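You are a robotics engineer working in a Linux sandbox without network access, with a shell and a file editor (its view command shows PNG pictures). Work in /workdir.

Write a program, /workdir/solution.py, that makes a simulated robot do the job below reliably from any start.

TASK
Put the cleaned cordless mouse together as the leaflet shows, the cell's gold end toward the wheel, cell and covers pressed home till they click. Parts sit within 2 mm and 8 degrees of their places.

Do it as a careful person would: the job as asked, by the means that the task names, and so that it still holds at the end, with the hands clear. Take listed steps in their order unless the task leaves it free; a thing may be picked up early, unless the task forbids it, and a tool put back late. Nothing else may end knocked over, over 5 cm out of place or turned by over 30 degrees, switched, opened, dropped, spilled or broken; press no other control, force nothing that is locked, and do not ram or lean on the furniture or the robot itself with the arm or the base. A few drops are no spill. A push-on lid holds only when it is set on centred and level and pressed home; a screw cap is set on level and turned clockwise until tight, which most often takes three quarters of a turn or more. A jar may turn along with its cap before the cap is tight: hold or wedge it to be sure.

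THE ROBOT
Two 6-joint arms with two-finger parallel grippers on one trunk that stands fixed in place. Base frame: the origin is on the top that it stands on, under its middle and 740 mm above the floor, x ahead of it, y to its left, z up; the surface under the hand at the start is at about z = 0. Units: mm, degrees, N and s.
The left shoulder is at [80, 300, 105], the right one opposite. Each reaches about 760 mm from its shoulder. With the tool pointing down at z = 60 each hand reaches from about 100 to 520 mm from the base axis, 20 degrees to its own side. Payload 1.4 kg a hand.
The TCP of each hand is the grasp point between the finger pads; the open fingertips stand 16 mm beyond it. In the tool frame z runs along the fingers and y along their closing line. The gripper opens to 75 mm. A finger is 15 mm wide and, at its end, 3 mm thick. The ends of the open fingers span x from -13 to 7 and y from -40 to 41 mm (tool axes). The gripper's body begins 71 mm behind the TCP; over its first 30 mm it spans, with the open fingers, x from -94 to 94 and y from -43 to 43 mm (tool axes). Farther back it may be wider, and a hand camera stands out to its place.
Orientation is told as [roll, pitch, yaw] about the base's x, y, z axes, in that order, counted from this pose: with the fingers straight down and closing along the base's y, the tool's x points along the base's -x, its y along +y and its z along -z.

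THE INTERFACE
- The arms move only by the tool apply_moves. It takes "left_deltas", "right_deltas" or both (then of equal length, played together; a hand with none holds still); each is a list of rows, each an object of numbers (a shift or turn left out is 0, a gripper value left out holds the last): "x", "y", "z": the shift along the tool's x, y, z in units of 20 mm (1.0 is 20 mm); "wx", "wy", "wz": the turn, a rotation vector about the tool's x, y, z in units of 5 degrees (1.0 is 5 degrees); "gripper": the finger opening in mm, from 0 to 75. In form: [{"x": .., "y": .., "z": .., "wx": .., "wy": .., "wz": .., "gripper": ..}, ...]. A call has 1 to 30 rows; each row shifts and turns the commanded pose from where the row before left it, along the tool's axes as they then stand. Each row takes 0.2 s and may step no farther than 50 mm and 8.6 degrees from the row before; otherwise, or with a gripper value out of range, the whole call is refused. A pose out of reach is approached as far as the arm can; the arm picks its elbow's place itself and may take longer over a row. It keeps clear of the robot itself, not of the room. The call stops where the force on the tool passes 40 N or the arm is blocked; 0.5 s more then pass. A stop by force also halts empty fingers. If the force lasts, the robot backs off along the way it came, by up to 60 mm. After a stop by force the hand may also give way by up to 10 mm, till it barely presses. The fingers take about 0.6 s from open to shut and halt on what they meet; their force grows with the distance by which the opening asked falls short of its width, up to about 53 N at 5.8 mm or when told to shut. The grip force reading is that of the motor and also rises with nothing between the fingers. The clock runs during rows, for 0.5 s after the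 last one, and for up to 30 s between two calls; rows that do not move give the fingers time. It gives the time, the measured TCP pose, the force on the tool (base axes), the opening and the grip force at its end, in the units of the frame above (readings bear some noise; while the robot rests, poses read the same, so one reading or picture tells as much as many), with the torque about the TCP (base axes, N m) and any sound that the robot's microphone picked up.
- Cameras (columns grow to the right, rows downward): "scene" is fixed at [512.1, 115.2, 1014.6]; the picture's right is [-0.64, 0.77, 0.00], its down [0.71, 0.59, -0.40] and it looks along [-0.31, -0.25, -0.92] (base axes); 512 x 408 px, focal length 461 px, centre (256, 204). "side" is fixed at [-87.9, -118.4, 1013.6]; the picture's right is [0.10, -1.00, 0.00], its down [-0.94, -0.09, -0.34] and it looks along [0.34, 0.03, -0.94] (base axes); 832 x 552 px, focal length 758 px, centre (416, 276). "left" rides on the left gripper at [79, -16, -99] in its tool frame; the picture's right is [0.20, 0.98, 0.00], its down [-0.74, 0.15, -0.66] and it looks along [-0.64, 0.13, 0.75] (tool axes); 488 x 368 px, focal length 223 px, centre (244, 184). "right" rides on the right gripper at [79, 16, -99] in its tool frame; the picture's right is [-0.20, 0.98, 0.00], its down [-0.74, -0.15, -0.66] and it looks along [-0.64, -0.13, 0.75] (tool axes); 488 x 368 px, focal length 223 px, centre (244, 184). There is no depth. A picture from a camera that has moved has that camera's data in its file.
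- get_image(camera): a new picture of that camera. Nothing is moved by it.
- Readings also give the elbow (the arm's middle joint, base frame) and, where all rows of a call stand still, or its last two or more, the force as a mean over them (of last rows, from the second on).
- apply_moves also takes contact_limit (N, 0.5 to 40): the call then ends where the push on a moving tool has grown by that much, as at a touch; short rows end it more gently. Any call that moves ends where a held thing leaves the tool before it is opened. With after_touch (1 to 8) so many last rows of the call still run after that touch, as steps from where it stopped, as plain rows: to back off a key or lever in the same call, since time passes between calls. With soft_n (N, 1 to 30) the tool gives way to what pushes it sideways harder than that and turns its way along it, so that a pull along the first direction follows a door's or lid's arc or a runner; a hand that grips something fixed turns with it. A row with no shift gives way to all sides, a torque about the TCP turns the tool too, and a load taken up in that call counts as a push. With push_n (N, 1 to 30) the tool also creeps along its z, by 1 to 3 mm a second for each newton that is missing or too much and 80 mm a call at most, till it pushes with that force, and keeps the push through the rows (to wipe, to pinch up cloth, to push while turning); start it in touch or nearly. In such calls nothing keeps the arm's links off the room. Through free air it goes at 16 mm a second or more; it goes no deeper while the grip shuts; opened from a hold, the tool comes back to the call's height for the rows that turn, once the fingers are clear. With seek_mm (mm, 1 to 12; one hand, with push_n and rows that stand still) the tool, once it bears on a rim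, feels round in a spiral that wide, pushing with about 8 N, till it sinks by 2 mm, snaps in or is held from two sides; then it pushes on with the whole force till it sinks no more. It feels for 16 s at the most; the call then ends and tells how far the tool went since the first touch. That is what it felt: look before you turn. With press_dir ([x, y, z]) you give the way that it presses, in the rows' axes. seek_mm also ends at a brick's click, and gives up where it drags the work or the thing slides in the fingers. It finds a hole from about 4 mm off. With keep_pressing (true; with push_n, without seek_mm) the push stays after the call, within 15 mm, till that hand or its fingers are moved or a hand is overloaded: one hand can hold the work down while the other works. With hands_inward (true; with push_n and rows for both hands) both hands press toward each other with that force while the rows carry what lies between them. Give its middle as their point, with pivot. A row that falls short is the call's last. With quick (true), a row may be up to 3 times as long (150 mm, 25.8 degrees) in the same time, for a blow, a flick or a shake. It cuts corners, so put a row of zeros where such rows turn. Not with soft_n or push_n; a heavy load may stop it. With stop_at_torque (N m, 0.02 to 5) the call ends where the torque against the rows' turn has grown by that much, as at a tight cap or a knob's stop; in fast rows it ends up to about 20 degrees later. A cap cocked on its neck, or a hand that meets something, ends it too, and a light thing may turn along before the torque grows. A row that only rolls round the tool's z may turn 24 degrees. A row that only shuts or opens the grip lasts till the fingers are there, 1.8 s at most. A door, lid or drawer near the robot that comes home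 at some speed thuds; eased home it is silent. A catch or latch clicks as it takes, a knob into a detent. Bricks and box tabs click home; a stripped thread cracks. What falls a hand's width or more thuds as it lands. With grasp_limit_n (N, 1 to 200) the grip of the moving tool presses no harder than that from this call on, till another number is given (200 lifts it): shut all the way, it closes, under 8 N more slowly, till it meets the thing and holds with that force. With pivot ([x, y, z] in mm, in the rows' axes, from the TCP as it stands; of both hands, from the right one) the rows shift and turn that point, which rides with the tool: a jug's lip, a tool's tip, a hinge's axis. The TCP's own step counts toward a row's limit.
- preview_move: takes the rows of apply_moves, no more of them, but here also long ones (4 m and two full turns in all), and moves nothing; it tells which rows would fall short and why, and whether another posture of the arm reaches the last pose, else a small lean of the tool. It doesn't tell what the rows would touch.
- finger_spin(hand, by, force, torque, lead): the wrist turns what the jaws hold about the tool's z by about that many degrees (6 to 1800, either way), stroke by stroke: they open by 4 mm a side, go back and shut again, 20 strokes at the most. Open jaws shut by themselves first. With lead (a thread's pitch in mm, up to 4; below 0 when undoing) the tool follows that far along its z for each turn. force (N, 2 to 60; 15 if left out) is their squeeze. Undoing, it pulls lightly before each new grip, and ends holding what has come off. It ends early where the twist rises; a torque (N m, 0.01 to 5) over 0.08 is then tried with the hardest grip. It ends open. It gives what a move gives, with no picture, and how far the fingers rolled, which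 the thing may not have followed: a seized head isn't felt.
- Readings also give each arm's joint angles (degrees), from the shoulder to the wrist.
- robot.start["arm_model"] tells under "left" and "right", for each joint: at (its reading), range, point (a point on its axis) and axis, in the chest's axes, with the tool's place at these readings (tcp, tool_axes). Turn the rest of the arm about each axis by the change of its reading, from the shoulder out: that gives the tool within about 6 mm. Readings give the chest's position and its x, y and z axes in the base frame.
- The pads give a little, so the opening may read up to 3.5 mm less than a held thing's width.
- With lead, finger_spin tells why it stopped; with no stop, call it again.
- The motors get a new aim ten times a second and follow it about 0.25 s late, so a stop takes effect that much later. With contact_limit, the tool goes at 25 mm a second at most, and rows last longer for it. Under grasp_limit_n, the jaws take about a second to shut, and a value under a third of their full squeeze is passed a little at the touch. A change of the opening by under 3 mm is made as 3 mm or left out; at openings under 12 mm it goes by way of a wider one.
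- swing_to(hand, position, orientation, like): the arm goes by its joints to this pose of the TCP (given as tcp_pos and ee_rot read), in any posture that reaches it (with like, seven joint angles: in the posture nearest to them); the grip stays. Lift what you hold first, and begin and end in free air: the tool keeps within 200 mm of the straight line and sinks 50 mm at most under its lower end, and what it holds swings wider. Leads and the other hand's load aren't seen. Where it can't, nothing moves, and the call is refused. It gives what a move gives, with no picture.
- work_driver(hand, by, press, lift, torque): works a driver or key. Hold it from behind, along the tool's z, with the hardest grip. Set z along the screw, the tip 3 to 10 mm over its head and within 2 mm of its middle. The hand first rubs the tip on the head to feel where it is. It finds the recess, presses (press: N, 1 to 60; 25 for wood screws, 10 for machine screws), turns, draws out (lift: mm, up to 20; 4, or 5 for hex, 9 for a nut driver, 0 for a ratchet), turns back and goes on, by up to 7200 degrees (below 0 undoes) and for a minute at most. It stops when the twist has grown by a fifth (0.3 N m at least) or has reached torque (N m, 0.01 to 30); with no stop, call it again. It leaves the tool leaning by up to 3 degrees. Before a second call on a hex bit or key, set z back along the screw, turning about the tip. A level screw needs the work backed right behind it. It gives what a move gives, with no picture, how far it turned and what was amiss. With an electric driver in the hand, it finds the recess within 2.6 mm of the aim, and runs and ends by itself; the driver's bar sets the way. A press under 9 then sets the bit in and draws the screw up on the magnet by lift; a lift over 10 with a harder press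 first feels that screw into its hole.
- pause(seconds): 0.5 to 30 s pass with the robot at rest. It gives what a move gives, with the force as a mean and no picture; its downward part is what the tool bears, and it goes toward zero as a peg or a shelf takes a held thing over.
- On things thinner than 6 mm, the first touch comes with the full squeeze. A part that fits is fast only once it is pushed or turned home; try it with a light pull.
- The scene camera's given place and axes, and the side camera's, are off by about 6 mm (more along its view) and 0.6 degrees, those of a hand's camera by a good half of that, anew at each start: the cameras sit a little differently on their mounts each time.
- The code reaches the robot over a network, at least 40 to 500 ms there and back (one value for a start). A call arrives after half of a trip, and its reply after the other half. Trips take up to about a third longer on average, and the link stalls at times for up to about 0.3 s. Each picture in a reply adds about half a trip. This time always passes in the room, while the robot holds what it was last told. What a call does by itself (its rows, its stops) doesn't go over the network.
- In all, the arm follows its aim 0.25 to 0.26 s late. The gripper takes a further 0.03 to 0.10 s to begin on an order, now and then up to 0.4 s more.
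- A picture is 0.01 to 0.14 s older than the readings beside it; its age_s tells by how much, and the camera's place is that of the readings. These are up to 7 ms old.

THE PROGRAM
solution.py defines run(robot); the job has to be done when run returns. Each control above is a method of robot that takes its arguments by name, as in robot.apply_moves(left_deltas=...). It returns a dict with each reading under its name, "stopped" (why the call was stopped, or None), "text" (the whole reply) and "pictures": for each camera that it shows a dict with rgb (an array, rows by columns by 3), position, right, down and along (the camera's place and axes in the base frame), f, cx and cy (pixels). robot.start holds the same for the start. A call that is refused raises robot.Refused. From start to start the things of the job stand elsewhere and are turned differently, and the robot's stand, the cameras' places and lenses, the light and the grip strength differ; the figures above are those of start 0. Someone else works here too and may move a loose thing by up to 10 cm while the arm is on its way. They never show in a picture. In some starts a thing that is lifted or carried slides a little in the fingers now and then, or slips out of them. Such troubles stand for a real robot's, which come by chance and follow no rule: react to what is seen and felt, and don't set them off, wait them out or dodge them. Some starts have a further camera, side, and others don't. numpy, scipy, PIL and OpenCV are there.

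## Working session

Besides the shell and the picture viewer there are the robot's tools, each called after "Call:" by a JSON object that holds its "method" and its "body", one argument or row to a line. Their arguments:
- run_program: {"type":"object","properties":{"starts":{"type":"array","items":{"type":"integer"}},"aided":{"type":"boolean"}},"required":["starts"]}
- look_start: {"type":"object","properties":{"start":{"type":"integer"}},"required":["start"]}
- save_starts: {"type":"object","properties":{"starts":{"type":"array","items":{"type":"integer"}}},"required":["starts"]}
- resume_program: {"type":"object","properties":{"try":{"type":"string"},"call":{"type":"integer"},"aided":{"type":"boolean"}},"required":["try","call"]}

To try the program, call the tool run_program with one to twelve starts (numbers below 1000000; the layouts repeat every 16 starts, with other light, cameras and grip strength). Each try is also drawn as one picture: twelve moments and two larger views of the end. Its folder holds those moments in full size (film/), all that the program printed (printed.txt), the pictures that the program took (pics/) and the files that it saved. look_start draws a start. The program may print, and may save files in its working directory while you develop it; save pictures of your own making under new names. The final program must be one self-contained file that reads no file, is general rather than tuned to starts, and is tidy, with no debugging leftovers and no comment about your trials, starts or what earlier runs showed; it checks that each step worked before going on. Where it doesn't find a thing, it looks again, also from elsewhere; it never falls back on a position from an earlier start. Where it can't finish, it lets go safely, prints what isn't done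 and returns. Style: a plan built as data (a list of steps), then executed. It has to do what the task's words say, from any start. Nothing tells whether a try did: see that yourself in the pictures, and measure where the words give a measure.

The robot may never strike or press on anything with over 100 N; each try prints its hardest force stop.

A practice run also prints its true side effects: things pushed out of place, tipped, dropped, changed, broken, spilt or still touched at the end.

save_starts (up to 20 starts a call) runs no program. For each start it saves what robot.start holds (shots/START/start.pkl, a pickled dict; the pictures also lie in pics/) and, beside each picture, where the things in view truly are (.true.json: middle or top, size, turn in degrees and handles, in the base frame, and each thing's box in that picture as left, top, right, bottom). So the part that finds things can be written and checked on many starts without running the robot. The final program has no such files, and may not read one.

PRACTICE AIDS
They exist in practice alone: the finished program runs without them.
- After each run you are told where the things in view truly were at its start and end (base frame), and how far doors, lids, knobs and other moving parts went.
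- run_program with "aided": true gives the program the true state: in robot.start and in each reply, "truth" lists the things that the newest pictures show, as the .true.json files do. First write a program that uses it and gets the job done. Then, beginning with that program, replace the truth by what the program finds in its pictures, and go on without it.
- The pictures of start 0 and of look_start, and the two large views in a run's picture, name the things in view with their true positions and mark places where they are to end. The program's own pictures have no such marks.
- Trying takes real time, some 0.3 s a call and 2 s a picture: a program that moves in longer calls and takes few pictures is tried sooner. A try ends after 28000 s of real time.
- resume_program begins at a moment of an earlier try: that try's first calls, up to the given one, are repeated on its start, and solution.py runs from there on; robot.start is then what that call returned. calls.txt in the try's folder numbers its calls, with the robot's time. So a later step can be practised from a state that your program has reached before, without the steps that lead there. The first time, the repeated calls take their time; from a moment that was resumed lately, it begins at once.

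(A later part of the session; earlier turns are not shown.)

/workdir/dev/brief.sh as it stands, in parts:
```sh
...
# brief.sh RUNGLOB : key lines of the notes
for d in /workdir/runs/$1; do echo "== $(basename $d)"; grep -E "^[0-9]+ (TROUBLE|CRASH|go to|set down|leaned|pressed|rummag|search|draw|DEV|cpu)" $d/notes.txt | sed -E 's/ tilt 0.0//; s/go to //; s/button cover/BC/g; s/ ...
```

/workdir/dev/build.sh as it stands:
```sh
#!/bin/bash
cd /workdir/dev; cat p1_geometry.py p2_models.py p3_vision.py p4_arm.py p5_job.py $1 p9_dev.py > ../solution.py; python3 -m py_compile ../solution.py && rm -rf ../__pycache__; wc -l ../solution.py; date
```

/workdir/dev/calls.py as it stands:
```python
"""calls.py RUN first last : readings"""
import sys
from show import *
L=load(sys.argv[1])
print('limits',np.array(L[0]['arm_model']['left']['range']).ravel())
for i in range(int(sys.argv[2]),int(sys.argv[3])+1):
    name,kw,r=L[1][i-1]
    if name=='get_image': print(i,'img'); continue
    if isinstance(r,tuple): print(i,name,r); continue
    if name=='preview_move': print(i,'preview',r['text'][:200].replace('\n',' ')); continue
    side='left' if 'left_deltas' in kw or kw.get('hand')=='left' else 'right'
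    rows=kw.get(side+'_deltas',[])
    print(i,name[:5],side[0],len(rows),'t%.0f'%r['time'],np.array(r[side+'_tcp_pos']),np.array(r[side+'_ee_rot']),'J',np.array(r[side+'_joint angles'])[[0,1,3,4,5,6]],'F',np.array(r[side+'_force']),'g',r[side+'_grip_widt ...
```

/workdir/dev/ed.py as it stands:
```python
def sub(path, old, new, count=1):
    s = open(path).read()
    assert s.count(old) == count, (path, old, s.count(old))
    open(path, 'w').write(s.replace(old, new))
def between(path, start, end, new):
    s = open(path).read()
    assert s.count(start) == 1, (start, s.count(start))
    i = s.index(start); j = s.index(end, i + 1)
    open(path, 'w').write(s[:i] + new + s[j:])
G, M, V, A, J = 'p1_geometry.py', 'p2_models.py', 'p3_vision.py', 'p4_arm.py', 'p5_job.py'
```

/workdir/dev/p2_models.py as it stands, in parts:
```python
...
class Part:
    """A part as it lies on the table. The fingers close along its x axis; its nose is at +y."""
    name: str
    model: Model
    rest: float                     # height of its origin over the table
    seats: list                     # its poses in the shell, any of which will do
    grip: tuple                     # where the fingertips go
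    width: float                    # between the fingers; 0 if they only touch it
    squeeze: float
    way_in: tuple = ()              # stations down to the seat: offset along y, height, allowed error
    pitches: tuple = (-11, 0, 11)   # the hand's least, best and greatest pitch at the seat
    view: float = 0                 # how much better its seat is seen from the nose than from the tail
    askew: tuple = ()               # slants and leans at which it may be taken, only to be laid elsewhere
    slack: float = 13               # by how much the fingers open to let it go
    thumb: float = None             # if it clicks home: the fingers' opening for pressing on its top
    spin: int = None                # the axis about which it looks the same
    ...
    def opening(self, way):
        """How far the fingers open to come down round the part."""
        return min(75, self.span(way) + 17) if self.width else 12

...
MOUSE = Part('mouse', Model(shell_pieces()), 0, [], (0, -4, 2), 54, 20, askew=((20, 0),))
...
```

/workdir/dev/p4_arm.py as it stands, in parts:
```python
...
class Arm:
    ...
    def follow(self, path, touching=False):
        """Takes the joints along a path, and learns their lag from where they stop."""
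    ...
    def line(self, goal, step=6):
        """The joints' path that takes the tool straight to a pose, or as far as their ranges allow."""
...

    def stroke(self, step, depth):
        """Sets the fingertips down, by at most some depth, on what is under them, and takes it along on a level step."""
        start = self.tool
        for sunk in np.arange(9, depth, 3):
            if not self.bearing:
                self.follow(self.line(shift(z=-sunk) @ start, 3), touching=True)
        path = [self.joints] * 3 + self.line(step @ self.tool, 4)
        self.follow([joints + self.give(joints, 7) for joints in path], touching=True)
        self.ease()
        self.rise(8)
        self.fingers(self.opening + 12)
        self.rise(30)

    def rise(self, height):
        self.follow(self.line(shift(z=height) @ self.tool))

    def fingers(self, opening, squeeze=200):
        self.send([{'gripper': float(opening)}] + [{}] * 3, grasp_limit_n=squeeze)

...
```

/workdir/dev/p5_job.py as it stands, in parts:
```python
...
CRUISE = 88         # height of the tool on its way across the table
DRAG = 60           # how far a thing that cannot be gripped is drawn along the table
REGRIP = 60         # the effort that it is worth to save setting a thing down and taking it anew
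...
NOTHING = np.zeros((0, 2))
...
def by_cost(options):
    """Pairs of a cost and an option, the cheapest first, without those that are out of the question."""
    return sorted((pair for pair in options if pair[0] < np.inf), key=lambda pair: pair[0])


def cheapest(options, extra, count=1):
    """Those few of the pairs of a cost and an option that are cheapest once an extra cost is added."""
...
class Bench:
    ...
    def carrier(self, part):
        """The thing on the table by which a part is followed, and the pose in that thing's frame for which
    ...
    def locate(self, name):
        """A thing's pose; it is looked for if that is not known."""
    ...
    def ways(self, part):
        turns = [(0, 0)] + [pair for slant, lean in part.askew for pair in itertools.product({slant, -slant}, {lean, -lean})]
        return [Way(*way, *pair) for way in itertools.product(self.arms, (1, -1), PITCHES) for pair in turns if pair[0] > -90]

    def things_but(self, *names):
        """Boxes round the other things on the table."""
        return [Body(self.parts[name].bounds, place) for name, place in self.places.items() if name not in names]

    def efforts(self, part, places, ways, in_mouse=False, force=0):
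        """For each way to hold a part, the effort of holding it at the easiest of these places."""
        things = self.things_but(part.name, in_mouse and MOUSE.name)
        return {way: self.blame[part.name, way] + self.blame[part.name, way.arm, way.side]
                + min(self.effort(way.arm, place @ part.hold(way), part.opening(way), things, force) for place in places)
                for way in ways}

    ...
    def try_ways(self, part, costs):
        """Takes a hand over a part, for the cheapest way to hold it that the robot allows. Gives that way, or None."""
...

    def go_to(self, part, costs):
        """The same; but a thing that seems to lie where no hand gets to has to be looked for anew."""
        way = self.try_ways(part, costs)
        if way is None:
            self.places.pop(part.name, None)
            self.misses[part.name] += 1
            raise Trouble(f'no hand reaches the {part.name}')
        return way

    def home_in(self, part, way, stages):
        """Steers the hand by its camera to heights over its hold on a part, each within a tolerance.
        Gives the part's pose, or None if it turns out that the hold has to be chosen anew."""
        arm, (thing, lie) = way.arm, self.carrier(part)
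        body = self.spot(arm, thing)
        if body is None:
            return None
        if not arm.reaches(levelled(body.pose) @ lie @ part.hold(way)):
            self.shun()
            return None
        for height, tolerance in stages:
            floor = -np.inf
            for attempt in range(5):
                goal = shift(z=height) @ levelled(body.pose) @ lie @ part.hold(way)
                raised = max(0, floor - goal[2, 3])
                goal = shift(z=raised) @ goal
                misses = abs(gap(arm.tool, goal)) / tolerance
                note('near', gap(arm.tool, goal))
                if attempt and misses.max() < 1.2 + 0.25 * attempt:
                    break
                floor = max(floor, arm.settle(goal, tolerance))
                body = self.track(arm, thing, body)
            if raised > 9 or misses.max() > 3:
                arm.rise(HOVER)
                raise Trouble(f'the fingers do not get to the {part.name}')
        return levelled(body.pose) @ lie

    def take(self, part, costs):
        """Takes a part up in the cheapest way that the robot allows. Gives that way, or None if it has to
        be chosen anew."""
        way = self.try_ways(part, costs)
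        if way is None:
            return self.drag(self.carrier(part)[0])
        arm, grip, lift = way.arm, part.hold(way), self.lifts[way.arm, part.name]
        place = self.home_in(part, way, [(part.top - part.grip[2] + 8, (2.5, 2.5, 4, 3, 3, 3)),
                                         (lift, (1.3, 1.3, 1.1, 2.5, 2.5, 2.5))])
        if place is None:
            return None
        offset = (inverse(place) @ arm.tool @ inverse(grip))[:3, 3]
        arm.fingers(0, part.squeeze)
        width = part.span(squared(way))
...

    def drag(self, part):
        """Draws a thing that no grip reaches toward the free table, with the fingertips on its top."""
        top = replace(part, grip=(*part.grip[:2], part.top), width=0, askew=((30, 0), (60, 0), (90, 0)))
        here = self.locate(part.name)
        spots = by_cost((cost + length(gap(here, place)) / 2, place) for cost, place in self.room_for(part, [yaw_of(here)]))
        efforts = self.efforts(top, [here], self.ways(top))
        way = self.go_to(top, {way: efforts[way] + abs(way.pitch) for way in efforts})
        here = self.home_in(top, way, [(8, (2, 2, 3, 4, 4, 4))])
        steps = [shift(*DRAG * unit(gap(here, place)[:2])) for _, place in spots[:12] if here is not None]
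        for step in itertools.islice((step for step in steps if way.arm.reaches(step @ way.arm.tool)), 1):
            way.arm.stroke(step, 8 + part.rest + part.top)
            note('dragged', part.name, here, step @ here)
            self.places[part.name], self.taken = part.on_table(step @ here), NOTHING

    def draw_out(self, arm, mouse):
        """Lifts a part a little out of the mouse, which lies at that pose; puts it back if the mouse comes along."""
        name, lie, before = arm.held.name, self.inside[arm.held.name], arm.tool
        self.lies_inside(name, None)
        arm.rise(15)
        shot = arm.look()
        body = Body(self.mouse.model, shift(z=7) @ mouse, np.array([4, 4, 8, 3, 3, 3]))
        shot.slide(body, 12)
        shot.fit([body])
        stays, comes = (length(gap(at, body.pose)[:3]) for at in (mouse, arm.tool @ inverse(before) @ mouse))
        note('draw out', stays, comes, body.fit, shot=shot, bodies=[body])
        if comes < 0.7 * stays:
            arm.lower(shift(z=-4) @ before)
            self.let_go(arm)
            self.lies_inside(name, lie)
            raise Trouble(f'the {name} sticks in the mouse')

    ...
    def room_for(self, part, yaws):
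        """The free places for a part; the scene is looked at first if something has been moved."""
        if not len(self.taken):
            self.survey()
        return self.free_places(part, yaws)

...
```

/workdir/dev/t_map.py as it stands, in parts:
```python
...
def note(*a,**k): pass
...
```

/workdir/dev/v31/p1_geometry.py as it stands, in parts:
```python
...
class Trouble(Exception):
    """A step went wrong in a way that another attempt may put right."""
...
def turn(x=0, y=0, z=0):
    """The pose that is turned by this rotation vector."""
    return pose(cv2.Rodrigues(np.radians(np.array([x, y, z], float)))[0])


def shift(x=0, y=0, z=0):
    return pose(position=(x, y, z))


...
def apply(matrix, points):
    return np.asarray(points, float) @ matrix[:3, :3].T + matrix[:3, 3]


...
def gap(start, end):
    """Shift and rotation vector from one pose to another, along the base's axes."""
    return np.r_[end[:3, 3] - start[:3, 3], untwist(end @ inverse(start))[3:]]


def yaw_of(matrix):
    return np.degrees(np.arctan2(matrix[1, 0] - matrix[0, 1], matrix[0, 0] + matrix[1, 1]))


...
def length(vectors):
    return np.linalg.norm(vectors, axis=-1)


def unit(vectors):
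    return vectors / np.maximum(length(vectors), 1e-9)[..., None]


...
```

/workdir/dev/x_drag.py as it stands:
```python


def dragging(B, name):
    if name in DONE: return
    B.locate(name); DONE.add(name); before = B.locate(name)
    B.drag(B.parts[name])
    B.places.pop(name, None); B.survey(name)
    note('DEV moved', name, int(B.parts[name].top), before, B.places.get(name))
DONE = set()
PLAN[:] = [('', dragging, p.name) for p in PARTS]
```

Call:
{"method": "run_program", "body": {
  "starts": [157,154,146]
}}

```text
start 157: the program ran to its end; ended at 289 s after 127 calls; force stops 0; side effects: none; picture: runs/034_start157/film.png
truly, at the start (base frame, mm): mouse bottom shell middle [255.0, -35.0, 10.0], turned -25.0 degrees; mouse board middle [341.0, -147.0, 8.0], turned 43.0 degrees; mouse wheel middle [348.0, 104.0, 12.0], turned 159.0 degrees; penlight cell middle [215.0, 322.0, 7.0], turned -58.0 degrees; button cover middle [127.0, -182.0, 14.0], turned -8.0 degrees; palm cover middle [291.0, -232.0, 15.0], turned -136.0 degrees; wheel holder middle [268.0, 155.0, 5.0], turned -90.0 degrees; cell rest middle [218.0, 230.0, 3.0], turned -90.0 degrees; leaflet middle [525.0, 37.0, 133.0], turned -96.0 degrees; scorched cell middle [229.0, 635.0, 13.0], turned -90.0 degrees; spare cell rest middle [228.0, 635.0, 3.0], turned -90.0 degrees
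truly, at the end (base frame, mm): mouse bottom shell middle [262.0, -6.0, 10.0], turned -24.0 degrees; mouse board middle [336.0, -149.0, 8.0], turned 42.0 degrees; mouse wheel middle [336.0, 106.0, 8.0], turned 159.0 degrees; penlight cell middle [216.0, 307.0, 7.0], turned 109.0 degrees; button cover middle [128.0, -183.0, 14.0], turned -8.0 degrees; palm cover middle [286.0, -235.0, 15.0], turned -137.0 degrees; scorched cell middle [229.0, 635.0, 13.0], turned -90.0 degrees; spare cell rest middle [228.0, 635.0, 3.0], turned -90.0 degrees; cell rest middle [218.0, 230.0, 3.0], turned -90.0 degrees; pack cover middle [228.0, 850.0, 20.0], turned -90.0 degrees; battery pack shell middle [228.0, 850.0, 16.0], turned -90.0 degrees; wheel holder middle [264.0, 158.0, 5.0], turned -93.0 degrees

start 154: the program ran to its end; ended at 313 s after 138 calls; force stops 0; side effects: none; picture: runs/034_start154/film.png
truly, at the start (base frame, mm): mouse bottom shell middle [149.0, -34.0, 10.0], turned -164.0 degrees; mouse board middle [354.0, 133.0, 8.0], turned 162.0 degrees; mouse wheel middle [301.0, 23.0, 12.0], turned 137.0 degrees; penlight cell middle [139.0, 321.0, 7.0], turned 174.0 degrees; button cover middle [81.0, 135.0, 14.0], turned -135.0 degrees; palm cover middle [245.0, -75.0, 15.0], turned -160.0 degrees; wheel holder middle [318.0, 205.0, 5.0], turned -90.0 degrees; cell rest middle [268.0, 280.0, 3.0], turned -90.0 degrees; leaflet middle [575.0, 33.0, 133.0], turned -87.0 degrees; scorched cell middle [279.0, 685.0, 13.0], turned -90.0 degrees; spare cell rest middle [278.0, 685.0, 3.0], turned -90.0 degrees
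truly, at the end (base frame, mm): mouse bottom shell middle [159.0, -11.0, 10.0], turned -170.0 degrees; mouse board middle [345.0, 108.0, 12.0], turned 163.0 degrees; mouse wheel middle [279.0, 17.0, 8.0], turned 149.0 degrees; penlight cell middle [158.0, 318.0, 7.0], turned -7.0 degrees; button cover middle [102.0, 144.0, 14.0], turned -126.0 degrees; palm cover middle [246.0, -75.0, 15.0], turned -160.0 degrees; scorched cell middle [279.0, 685.0, 13.0], turned -90.0 degrees; spare cell rest middle [278.0, 685.0, 3.0], turned -90.0 degrees; cell rest middle [268.0, 280.0, 3.0], turned -90.0 degrees; pack cover middle [278.0, 900.0, 20.0], turned -90.0 degrees; wheel holder middle [318.0, 205.0, 5.0], turned -90.0 degrees; battery pack shell middle [278.0, 900.0, 16.0], turned -90.0 degrees

start 146: the program ran to its end; ended at 266 s after 114 calls; force stops 0; side effects: none; picture: runs/034_start146/film.png
truly, at the start (base frame, mm): mouse bottom shell middle [354.0, -154.0, 10.0], turned -46.0 degrees; mouse board middle [162.0, 19.0, 8.0], turned -104.0 degrees; mouse wheel middle [189.0, 176.0, 12.0], turned 12.0 degrees; penlight cell middle [49.0, -79.0, 7.0], turned 7.0 degrees; button cover middle [314.0, -258.0, 14.0], turned -168.0 degrees; palm cover middle [171.0, -345.0, 15.0], turned -121.0 degrees; leaflet middle [567.0, -209.0, 133.0], turned -91.0 degrees; scorched cell middle [279.0, 485.0, 13.0], turned -90.0 degrees; spare cell rest middle [278.0, 485.0, 3.0], turned -90.0 degrees; cell rest middle [268.0, 80.0, 3.0], turned -90.0 degrees; wheel holder middle [318.0, 5.0, 5.0], turned -90.0 degrees; pack cover middle [278.0, 700.0, 20.0], turned -90.0 degrees; battery pack shell middle [278.0, 700.0, 16.0], turned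 -90.0 degrees; leaflet middle [587.0, 700.0, 133.0], turned -90.0 degrees
truly, at the end (base frame, mm): mouse bottom shell middle [405.0, -127.0, 10.0], turned -46.0 degrees; mouse board middle [182.0, 33.0, 8.0], turned -103.0 degrees; mouse wheel middle [173.0, 170.0, 8.0], turned 125.0 degrees; penlight cell middle [64.0, -77.0, 7.0], turned -173.0 degrees; button cover middle [306.0, -220.0, 27.0], turned -170.0 degrees; palm cover middle [172.0, -344.0, 15.0], turned -120.0 degrees; scorched cell middle [279.0, 485.0, 13.0], turned -90.0 degrees; spare cell rest middle [278.0, 485.0, 3.0], turned -90.0 degrees; pack cover middle [278.0, 700.0, 20.0], turned -90.0 degrees; battery pack shell middle [278.0, 700.0, 16.0], turned -90.0 degrees
```

```bash
cd /workdir/dev; export OMP_NUM_THREADS=1; grep -hE "go to|dragged|DEV|TROUBLE" ../runs/034_start157/notes.txt ../runs/034_start146/notes.txt | sed 's/ tilt 0.0//g' | cut -c1-150; python3 calls.py 034_start157 75 125 | grep -v "img\|preview" | cut -c1-140
```

```text
9 go to mouse left 1 0 -30 0 0.00
24 dragged mouse <244.0 -50.0 6.6 yaw -25.8> <255.8 8.8 6.6 yaw -25.8>
28 DEV moved mouse 18 <251.3 -27.3 0.0 yaw -24.9> <252.1 -14.8 0.0 yaw -23.4>
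31 go to board right 1 0 -30 0 0.00
44 dragged board <338.2 -140.8 2.4 yaw 44.3> <314.7 -196.0 2.4 yaw 44.3>
47 DEV moved board 16 <331.5 -154.6 0.0 yaw 43.7> <330.1 -150.7 0.0 yaw 41.9>
50 go to wheel left 1 0 0 0 0.00
67 dragged wheel <343.8 95.6 17.2 yaw 158.9> <286.7 113.9 17.2 yaw 158.9>
70 DEV moved wheel 8 <339.7 102.4 12.0 yaw 161.1> <330.6 101.7 8.2 yaw 61.9>
73 go to cell left -1 0 30 0 0.00
85 dragged cell <213.5 325.5 8.3 yaw -59.2> <199.8 267.1 8.3 yaw -59.2>
88 DEV moved cell 7 <208.1 316.6 7.2 yaw -57.7> <209.7 303.7 7.2 yaw -71.8>
91 go to button cover right -1 0 -60 0 14.55
104 dragged button cover <124.4 -171.8 2.0 yaw -6.9> <183.4 -182.4 2.0 yaw -6.9>
108 DEV moved button cover 29 <125.0 -185.1 0.0 yaw -6.9> <125.6 -183.6 0.0 yaw -7.9>
112 go to palm cover right 1 0 -30 0 0.00
123 dragged palm cover <288.9 -231.1 2.3 yaw -135.7> <257.7 -179.8 2.3 yaw -135.7>
127 DEV moved palm cover 29 <287.3 -230.8 0.0 yaw -135.5> <282.7 -234.0 0.0 yaw -135.6>
8 go to mouse right 1 0 60 0 0.00
12 TROUBLE the mouse was lost from view
18 go to board left 1 0 90 0 0.00
30 dragged board <159.5 9.5 3.1 yaw -104.7> <202.0 51.8 3.1 yaw -104.7>
35 DEV moved board 16 <159.1 12.9 0.0 yaw -104.1> <198.3 50.5 0.0 yaw -102.8>
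38 go to wheel left 1 0 -60 0 0.00
52 dragged wheel <187.8 172.4 13.7 yaw -168.7> <198.2 113.3 13.7 yaw -168.7>
55 DEV moved wheel 8 <184.4 168.2 12.0 yaw -166.1> <169.2 164.1 8.2 yaw -149.5>
59 go to cell left 1 0 60 0 1.58
73 dragged cell <42.4 -87.7 13.9 yaw 6.5> <101.1 -74.9 13.9 yaw 6.5>
77 DEV moved cell 7 <48.6 -87.7 7.2 yaw 6.8> <62.5 -85.5 7.2 yaw 7.3>
80 go to button cover right 1 0 0 0 0.00
92 dragged button cover <314.5 -260.5 -2.2 yaw -167.6> <292.0 -204.9 -2.2 yaw -167.6>
96 DEV moved button cover 54 <314.9 -263.1 0.0 yaw -167.5> <306.9 -224.9 0.0 yaw -168.9>
99 go to palm cover right -1 0 -30 0 0.00
111 dragged palm cover <172.7 -338.4 0.6 yaw -120.2> <180.2 -278.8 0.6 yaw -120.2>
114 DEV moved palm cover 29 <174.3 -353.7 0.0 yaw -119.4> <174.5 -349.2 0.0 yaw -119.1>
limits [-148.  173.  -88.  118.    0.    0.    2.  175.  -88.   88.    2.  178. -118.  118.]
76 apply l 12 t182 [212.3 325.3  37.2] [-3.4 -0.6 60.8] J [-22.2 -19.1 140.6  55.9  87.7  38.6] F [ 0.5 -1.5  1.7] g 11.8   
79 apply l 7 t184 [211.5 324.2  30.8] [-3.2 -0.1 60.6] J [-22.  -18.1 141.6  54.5  87.6  38.7] F [-0.3 -0.1  4.6] g 11.8   
80 apply l 6 t186 [212.5 323.5  30.2] [-3.7  0.1 61. ] J [-22.2 -18.2 141.8  54.1  87.1  38.9] F [ 2.  -0.6  8.5] g 11.8   
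81 apply l 22 t191 [192.8 270.4  24.6] [-2.3  0.  61.1] J [ -4.7 -25.3 147.3  56.1  88.7  56.4] F [1.8 1.  0.4] g 11.8   
82 apply l 2 t192 [193.2 270.3  24.7] [-2.3  0.1 61.1] J [ -4.7 -25.2 147.3  56.1  88.6  56.4] F [0.4 0.4 0.7] g 11.8   
83 apply l 6 t193 [193.9 270.6  34.2] [-2.8 -0.2 61.2] J [ -4.9 -26.6 145.7  58.4  88.6  56.4] F [ 0.2 -0.4 -1.7] g 11.8   
84 apply l 4 t195 [193.8 270.6  34.4] [-2.8 -0.2 61.2] J [ -4.9 -26.6 145.7  58.5  88.6  56.4] F [ 0.3  0.8 -2.1] g 23.7   
85 apply l 10 t198 [193.8 270.4  64.5] [-3.1 -0.4 61.2] J [ -4.8 -28.7 139.7  66.2  88.6  56.4] F [-0.3  0.1 -2.9] g 23.7   
87 apply l 28 t204 [ 79.3 529.6 120.9] [-2.4 -3.9 83.8] J [-86.5  -3.  108.   71.3  87.4  -2.7] F [ 0.2 -2.  -1.8] g 23.7   
89 apply r 4 t208 [  78.  -530.7  126.4] [ -0.2  -4.5 -84.7] J [-85.3  -3.4 107.   71.9  90.1  -0.7] F [ 0.3 -1.1  0. ] g 11.5   
91 apply r 28 t215 [ 121.9 -197.1  100.3] [ 2.6 -2.9 23.7] J [ 48.6 -29.4 131.5  74.2  88.9  24.8] F [2.9 0.5 1.1] g 11.5   
94 apply r 12 t218 [ 123.9 -185.7   53.7] [ 1.1 -2.1 24.7] J [ 51.9 -24.2 139.5  62.4  90.   27.2] F [ 1.6 -1.9  1.4] g 11.5   
97 apply r 8 t221 [ 123.7 -185.5   46.2] [ 0.9 -1.9 24.8] J [ 52.1 -23.6 141.   60.5  90.   27.2] F [ 1.  -0.8  2.8] g 11.5   
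98 apply r 6 t223 [ 124.  -185.7   46.3] [ 1.3 -2.5 24.7] J [ 51.9 -24.3 141.3  60.2  90.   27.2] F [0.7 0.5 5.1] g 11.5   
99 apply r 7 t225 [ 123.6 -185.6   45. ] [ 1.  -2.  24.8] J [ 52.1 -23.7 141.2  60.2  90.   27.2] F [ 0.1 -1.2 16.3] g 11.5   
100 apply r 23 t230 [ 181.5 -196.2   37.1] [ 0.7 -1.6 24.7] J [ 36.9 -13.8 136.7  55.4  89.6  12.2] F [-1.9 -0.5 -0.7] g 11.5   
101 apply r 2 t231 [ 180.7 -195.4   37.2] [ 0.8 -1.5 24.8] J [ 37.  -13.8 136.7  55.4  89.5  12.3] F [ 0.3 -0.2  0.8] g 11.5   
102 apply r 6 t233 [ 180.6 -195.2   44.4] [ 0.7 -1.3 24.9] J [ 37.2 -14.1 135.3  57.4  89.6  12.3] F [-0.4  0.  -1.7] g 11.5   
103 apply r 4 t234 [ 180.6 -195.1   45.4] [ 0.7 -1.6 25. ] J [ 37.3 -14.4 135.2  57.5  89.6  12.3] F [ 0.7 -0.2 -2.1] g 23.7   
104 apply r 10 t237 [ 180.7 -195.4   74.1] [ 0.7 -1.3 25. ] J [ 37.2 -15.9 129.6  64.9  89.6  12.2] F [ 0.8  0.1 -1.1] g 23.7   
106 apply r 30 t244 [  77.4 -527.1  119.9] [ -1.   -2.1 -84.1] J [-84.8  -2.  107.4  72.5  90.9  -0.7] F [ 1.1  2.8 -1. ] g 23.7   
107 apply r 1 t244 [  77.4 -527.1  120. ] [ -1.   -2.1 -84.1] J [-84.8  -2.  107.3  72.6  90.9  -0.7] F [ 1.4  3.3 -2.4] g 23.7   
109 apply r 4 t250 [  77.2 -528.   120.5] [ -1.   -2.2 -84. ] J [-84.9  -1.9 107.2  72.5  90.9  -0.9] F [-0.5  2.6 -0.1] g 11.5   
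111 apply r 30 t257 [ 296.1 -332.5  104.9] [-2.7 -1.2 65.8] J [  1.7  -6.4 115.1  68.4  90.  -64. ] F [ 2.1 -0.6  0.7] g 11.5   
112 apply r 14 t260 [ 299.6 -241.5   99.4] [ -2.7  -0.7 105.6] J [ 23.7  -7.2 117.1  67.3  89.7 -81.8] F [2.  0.5 0.3] g 11.5   
115 apply r 12 t264 [ 300.  -238.7   53.2] [ -2.7  -0.5 106. ] J [ 24.3  -4.8 125.8  56.3  89.9 -81.6] F [ 0.1 -0.3  1.4] g 11.5   
118 apply r 7 t266 [ 300.  -239.    46.6] [ -2.9  -0.6 106. ] J [ 24.3  -4.6 127.1  54.5  89.8 -81.6] F [-1.   0.3  5.7] g 11.5   
119 apply r 22 t271 [ 266.8 -186.6   38.9] [ -1.8  -1.2 106.1] J [ 38.4  -3.4 127.8  53.5  89.6 -67.7] F [-0.7 -1.1 -0.2] g 11.5   
120 apply r 2 t272 [ 267.  -187.1   39. ] [ -1.8  -1.2 106.1] J [ 38.3  -3.5 127.8  53.6  89.6 -67.8] F [ 0.  -0.2 -0.2] g 11.5   
121 apply r 6 t274 [ 267.9 -186.9   47.1] [ -2.   -1.2 106.1] J [ 38.3  -4.1 126.5  55.3  89.7 -67.8] F [ 0.  -0.5 -2.9] g 11.5   
122 apply r 4 t276 [ 268.1 -186.2   49.2] [ -2.   -1.2 106.1] J [ 38.3  -4.1 125.9  55.9  89.7 -67.8] F [-0.1 -1.2 -2.5] g 23.7   
123 apply r 10 t278 [ 268.8 -186.1   78.2] [ -2.   -1.1 106.1] J [ 38.2  -5.6 120.5  62.9  89.7 -67.9] F [ 0.2 -0.5 -1.7] g 23.7   
125 apply r 30 t285 [ 200.1 -477.8  110. ] [ -1.7  -2.  -24.5] J [-46.9  -3.5 111.1  69.9  90.9 -22.4] F [-1.4  2.1 -1.2] g 23.7   
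```

```bash
cd /workdir/dev; cat > e12.py <<'EOF'
from ed import *
between(A, "    def stroke(self, step, depth):", "    def rise(self, height):", "")
sub(J, "DRAG = 60           # how far a thing that cannot be gripped is drawn along the table", "SHOVE = 55          # how far a thing that cannot be gripped is pushed along the table")
sub(J, "return self.drag(self.carrier(part)[0])", "return self.shove(self.carrier(part)[0])")
sub(J, "things = self.things_but(part.name, in_mouse and MOUSE.name)", "things = self.things_but(part.width and part.name, in_mouse and MOUSE.name)")
sub(M, "if self.width else 12", "if self.width else 0")
sub(M, "0 if they only touch it", "0 if they only push it")
between(J, "    def drag(self, part):", "    def draw_out(", '''    def shove(self, part):
        """Pushes a thing that no grip reaches toward the free table, with the shut fingers."""
        here = self.locate(part.name)
        spots = self.room_for(part, [yaw_of(here)])

        def remoteness(step):
            return min((cost + 2 * length(gap(here @ shift(*step), place)) for cost, place in spots), default=np.inf)

        def pushing(step):
            behind = unit(step) * ((part.bounds.points @ unit(step)).min() - 11) + (0, 0, 5 - part.rest)
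            pushed = replace(part, grip=behind, width=0, askew=((45, 0), (90, 0)))
            efforts = self.efforts(pushed, [here], self.ways(pushed))
            return pushed, {way: efforts[way] + abs(way.pitch) / 2 for way in efforts}

        steps = [apply(turn(z=angle), (SHOVE, 0, 0)) for angle in range(0, 360, 15)]
        steps = by_cost((remoteness(step), step) for step in steps)[:11]
        for _, step in cheapest(steps, lambda step: min(pushing(step)[1].values()), 3):
            pushed, costs = pushing(step)
            way = self.try_ways(pushed, costs)
            if way:
                if self.home_in(pushed, way, [(part.rest + part.top + 3, (2, 2, 4, 4, 4, 4)), (0, (3, 3, 2, 4, 4, 4))]) is not None:
                    way.arm.sweep(here[:3, :3] @ step)
                    note('shoved', part.name, here, here[:3, :3] @ step)
                    self.places.pop(part.name)
                    self.taken, self.wary = NOTHING, True
                return
        self.forget(part)

''')
between(J, "    def go_to(self, part, costs):", "    def home_in(", '''    def go_to(self, part, costs):
        return self.try_ways(part, costs) or self.forget(part)

    def forget(self, part):
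        """A thing that seems to lie where no hand gets to has to be looked for anew."""
        self.places.pop(part.name, None)
        self.misses[part.name] += 1
        raise Trouble(f'no hand reaches the {part.name}')

''')
sub(A, '''    def rise(self, height):''', '''    def sweep(self, step):
        """Goes slowly by a step along the table, and up and away from what has been pushed."""
        self.follow(self.line(shift(*1.2 * step) @ self.tool, 4), touching=True)
        self.follow(self.line(shift(*-0.2 * step + (0, 0, 12)) @ self.tool))
        self.rise(30)

    def rise(self, height):''')
EOF
python3 e12.py && sed -i 's/B.drag(/B.shove(/' x_drag.py && ./build.sh x_drag.py
```

```text
2054 ../solution.py
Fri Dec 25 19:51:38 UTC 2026
```

Call:
{"method": "run_program", "body": {
  "starts": [157,154,146]
}}

```text
start 157: the program ran to its end; ended at 265 s after 102 calls; force stops 0; side effects: none; picture: runs/035_start157/film.png
truly, at the start (base frame, mm): mouse bottom shell middle [255.0, -35.0, 10.0], turned -25.0 degrees; mouse board middle [341.0, -147.0, 8.0], turned 43.0 degrees; mouse wheel middle [348.0, 104.0, 12.0], turned 159.0 degrees; penlight cell middle [215.0, 322.0, 7.0], turned -58.0 degrees; button cover middle [127.0, -182.0, 14.0], turned -8.0 degrees; palm cover middle [291.0, -232.0, 15.0], turned -136.0 degrees; wheel holder middle [268.0, 155.0, 5.0], turned -90.0 degrees; cell rest middle [218.0, 230.0, 3.0], turned -90.0 degrees; leaflet middle [525.0, 37.0, 133.0], turned -96.0 degrees; scorched cell middle [229.0, 635.0, 13.0], turned -90.0 degrees; spare cell rest middle [228.0, 635.0, 3.0], turned -90.0 degrees
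truly, at the end (base frame, mm): mouse bottom shell middle [236.0, -17.0, 10.0], turned -39.0 degrees; mouse board middle [325.0, -111.0, 8.0], turned 50.0 degrees; mouse wheel middle [324.0, 52.0, 12.0], turned 161.0 degrees; penlight cell middle [228.0, 292.0, 7.0], turned 133.0 degrees; button cover middle [171.0, -206.0, 14.0], turned -14.0 degrees; palm cover middle [338.0, -217.0, 15.0], turned -156.0 degrees; scorched cell middle [229.0, 635.0, 13.0], turned -90.0 degrees; spare cell rest middle [228.0, 635.0, 3.0], turned -90.0 degrees; cell rest middle [218.0, 230.0, 3.0], turned -90.0 degrees; pack cover middle [228.0, 850.0, 20.0], turned -90.0 degrees; battery pack shell middle [228.0, 850.0, 16.0], turned -90.0 degrees; wheel holder middle [268.0, 155.0, 5.0], turned -90.0 degrees

start 154: the program ran to its end; ended at 296 s after 104 calls; force stops 0; side effects: none; picture: runs/035_start154/film.png
truly, at the start (base frame, mm): mouse bottom shell middle [149.0, -34.0, 10.0], turned -164.0 degrees; mouse board middle [354.0, 133.0, 8.0], turned 162.0 degrees; mouse wheel middle [301.0, 23.0, 12.0], turned 137.0 degrees; penlight cell middle [139.0, 321.0, 7.0], turned 174.0 degrees; button cover middle [81.0, 135.0, 14.0], turned -135.0 degrees; palm cover middle [245.0, -75.0, 15.0], turned -160.0 degrees; wheel holder middle [318.0, 205.0, 5.0], turned -90.0 degrees; cell rest middle [268.0, 280.0, 3.0], turned -90.0 degrees; leaflet middle [575.0, 33.0, 133.0], turned -87.0 degrees; scorched cell middle [279.0, 685.0, 13.0], turned -90.0 degrees; spare cell rest middle [278.0, 685.0, 3.0], turned -90.0 degrees
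truly, at the end (base frame, mm): mouse bottom shell middle [170.0, -20.0, 10.0], turned -153.0 degrees; mouse board middle [351.0, 103.0, 8.0], turned 163.0 degrees; mouse wheel middle [256.0, 20.0, 8.0], turned 86.0 degrees; penlight cell middle [135.0, 316.0, 7.0], turned 171.0 degrees; button cover middle [110.0, 161.0, 14.0], turned -128.0 degrees; palm cover middle [256.0, -126.0, 15.0], turned -152.0 degrees; scorched cell middle [279.0, 685.0, 13.0], turned -90.0 degrees; spare cell rest middle [278.0, 685.0, 3.0], turned -90.0 degrees; cell rest middle [268.0, 280.0, 3.0], turned -90.0 degrees; wheel holder middle [318.0, 205.0, 5.0], turned -90.0 degrees; pack cover middle [278.0, 900.0, 20.0], turned -90.0 degrees; battery pack shell middle [278.0, 900.0, 16.0], turned -90.0 degrees

start 146: the program ran to its end; ended at 269 s after 99 calls; force stops 0; side effects: none; picture: runs/035_start146/film.png
truly, at the start (base frame, mm): mouse bottom shell middle [354.0, -154.0, 10.0], turned -46.0 degrees; mouse board middle [162.0, 19.0, 8.0], turned -104.0 degrees; mouse wheel middle [189.0, 176.0, 12.0], turned 12.0 degrees; penlight cell middle [49.0, -79.0, 7.0], turned 7.0 degrees; button cover middle [314.0, -258.0, 14.0], turned -168.0 degrees; palm cover middle [171.0, -345.0, 15.0], turned -121.0 degrees; leaflet middle [567.0, -209.0, 133.0], turned -91.0 degrees; scorched cell middle [279.0, 485.0, 13.0], turned -90.0 degrees; spare cell rest middle [278.0, 485.0, 3.0], turned -90.0 degrees; cell rest middle [268.0, 80.0, 3.0], turned -90.0 degrees; wheel holder middle [318.0, 5.0, 5.0], turned -90.0 degrees; pack cover middle [278.0, 700.0, 20.0], turned -90.0 degrees; battery pack shell middle [278.0, 700.0, 16.0], turned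 -90.0 degrees; leaflet middle [587.0, 700.0, 133.0], turned -90.0 degrees
truly, at the end (base frame, mm): mouse bottom shell middle [328.0, -125.0, 10.0], turned -40.0 degrees; mouse board middle [201.0, 9.0, 8.0], turned -106.0 degrees; mouse wheel middle [217.0, 151.0, 8.0], turned 176.0 degrees; penlight cell middle [97.0, -78.0, 7.0], turned -170.0 degrees; button cover middle [292.0, -220.0, 14.0], turned -171.0 degrees; palm cover middle [184.0, -296.0, 15.0], turned -116.0 degrees; scorched cell middle [279.0, 485.0, 13.0], turned -90.0 degrees; spare cell rest middle [278.0, 485.0, 3.0], turned -90.0 degrees; pack cover middle [278.0, 700.0, 20.0], turned -90.0 degrees; battery pack shell middle [278.0, 700.0, 16.0], turned -90.0 degrees
```

```bash
cd /workdir/dev; export OMP_NUM_THREADS=1; grep -hE "go to|shoved|TROUBLE|cpu" ../runs/035_start154/notes.txt ../runs/035_start157/notes.txt | sed 's/ tilt 0.0//g' | cut -c1-150; awk '$1>=55 && $1<=72' ../runs/035_start154/notes.txt | cut -c1-120
```

```text
9 go to mouse left -1 0 -45 0 1.34
18 shoved mouse <156.6 -22.9 0.0 yaw -164.3> [26.9 47.9 0.0]
24 go to board left 1 0 0 0 11.57
34 shoved board <356.2 134.7 0.0 yaw 163.1> [-1.8 -55.0 0.0]
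42 go to wheel right -1 0 90 0 14.43
54 shoved wheel <302.0 23.1 12.0 yaw 137.3> [-53.6 12.1 0.0]
60 go to cell left 1 0 0 0 50.42
70 TROUBLE the left arm was stopped (out of reach)
74 go to button cover left 1 0 45 0 39.44
83 shoved button cover <80.9 139.8 0.0 yaw -135.3> [53.2 13.9 0.0]
91 go to palm cover right 1 0 0 0 6.10
100 shoved palm cover <245.2 -73.1 0.0 yaw -161.1> [3.7 -54.9 0.0]
104 cpu 80.39
9 go to mouse right 1 0 90 0 0.00
18 shoved mouse <251.3 -27.3 0.0 yaw -24.8> [-19.0 51.6 0.0]
24 go to board right 1 0 0 0 11.57
37 shoved board <336.5 -137.9 0.0 yaw 43.5> [-26.3 48.3 0.0]
44 go to wheel left -1 0 0 0 15.13
53 shoved wheel <342.9 111.3 12.0 yaw -18.5> [-30.3 -45.9 0.0]
59 go to cell left -1 0 45 0 4.76
68 shoved cell <210.2 322.0 7.2 yaw -57.7> [-12.1 -53.7 0.0]
74 go to button cover right -1 19 0 0 49.39
84 shoved button cover <126.7 -181.2 0.0 yaw -6.9> [51.0 -20.5 0.0]
90 go to palm cover right -1 0 -45 0 7.79
99 shoved palm cover <287.9 -227.2 0.0 yaw -135.7> [48.0 26.9 0.0]
102 cpu 80.90
58 survey scene wheel 8 0.81 <257.3 24.4 8.3 yaw -29.3 tilt 0.1>
58 DEV moved wheel 8 <302.0 23.1 12.0 yaw 137.3 tilt 0.0> <257.3 24.4 8.2 yaw -29.3 tilt 0.0>
60 go to cell left 1 0 0 0 50.42
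61 spot cell 7 0.91 0.91 <137.1 320.5 10.4 yaw 175.5 tilt 1.3>
62 near [-2.6 -7.4 -36.4 -1.6 0.3 0.9]
64 track cell 0.91 0.86 [-0.4 0.1 -0.6 0.7 0.0 -0.4]
64 near [2.3 -1.1 -0.8 -0.4 -0.6 -0.7]
64 near [2.3 -1.1 -18.2 -0.4 -0.6 -0.7]
66 track cell 0.92 0.76 [-0.1 0.0 -0.3 0.1 -0.0 -0.7]
66 near [0.9 0.2 0.5 0.2 -0.5 -0.3]
70 TROUBLE the left arm was stopped (out of reach)
```

```bash
cd /workdir/dev; ./build.sh
```

```text
2044 ../solution.py
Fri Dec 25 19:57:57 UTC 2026
```

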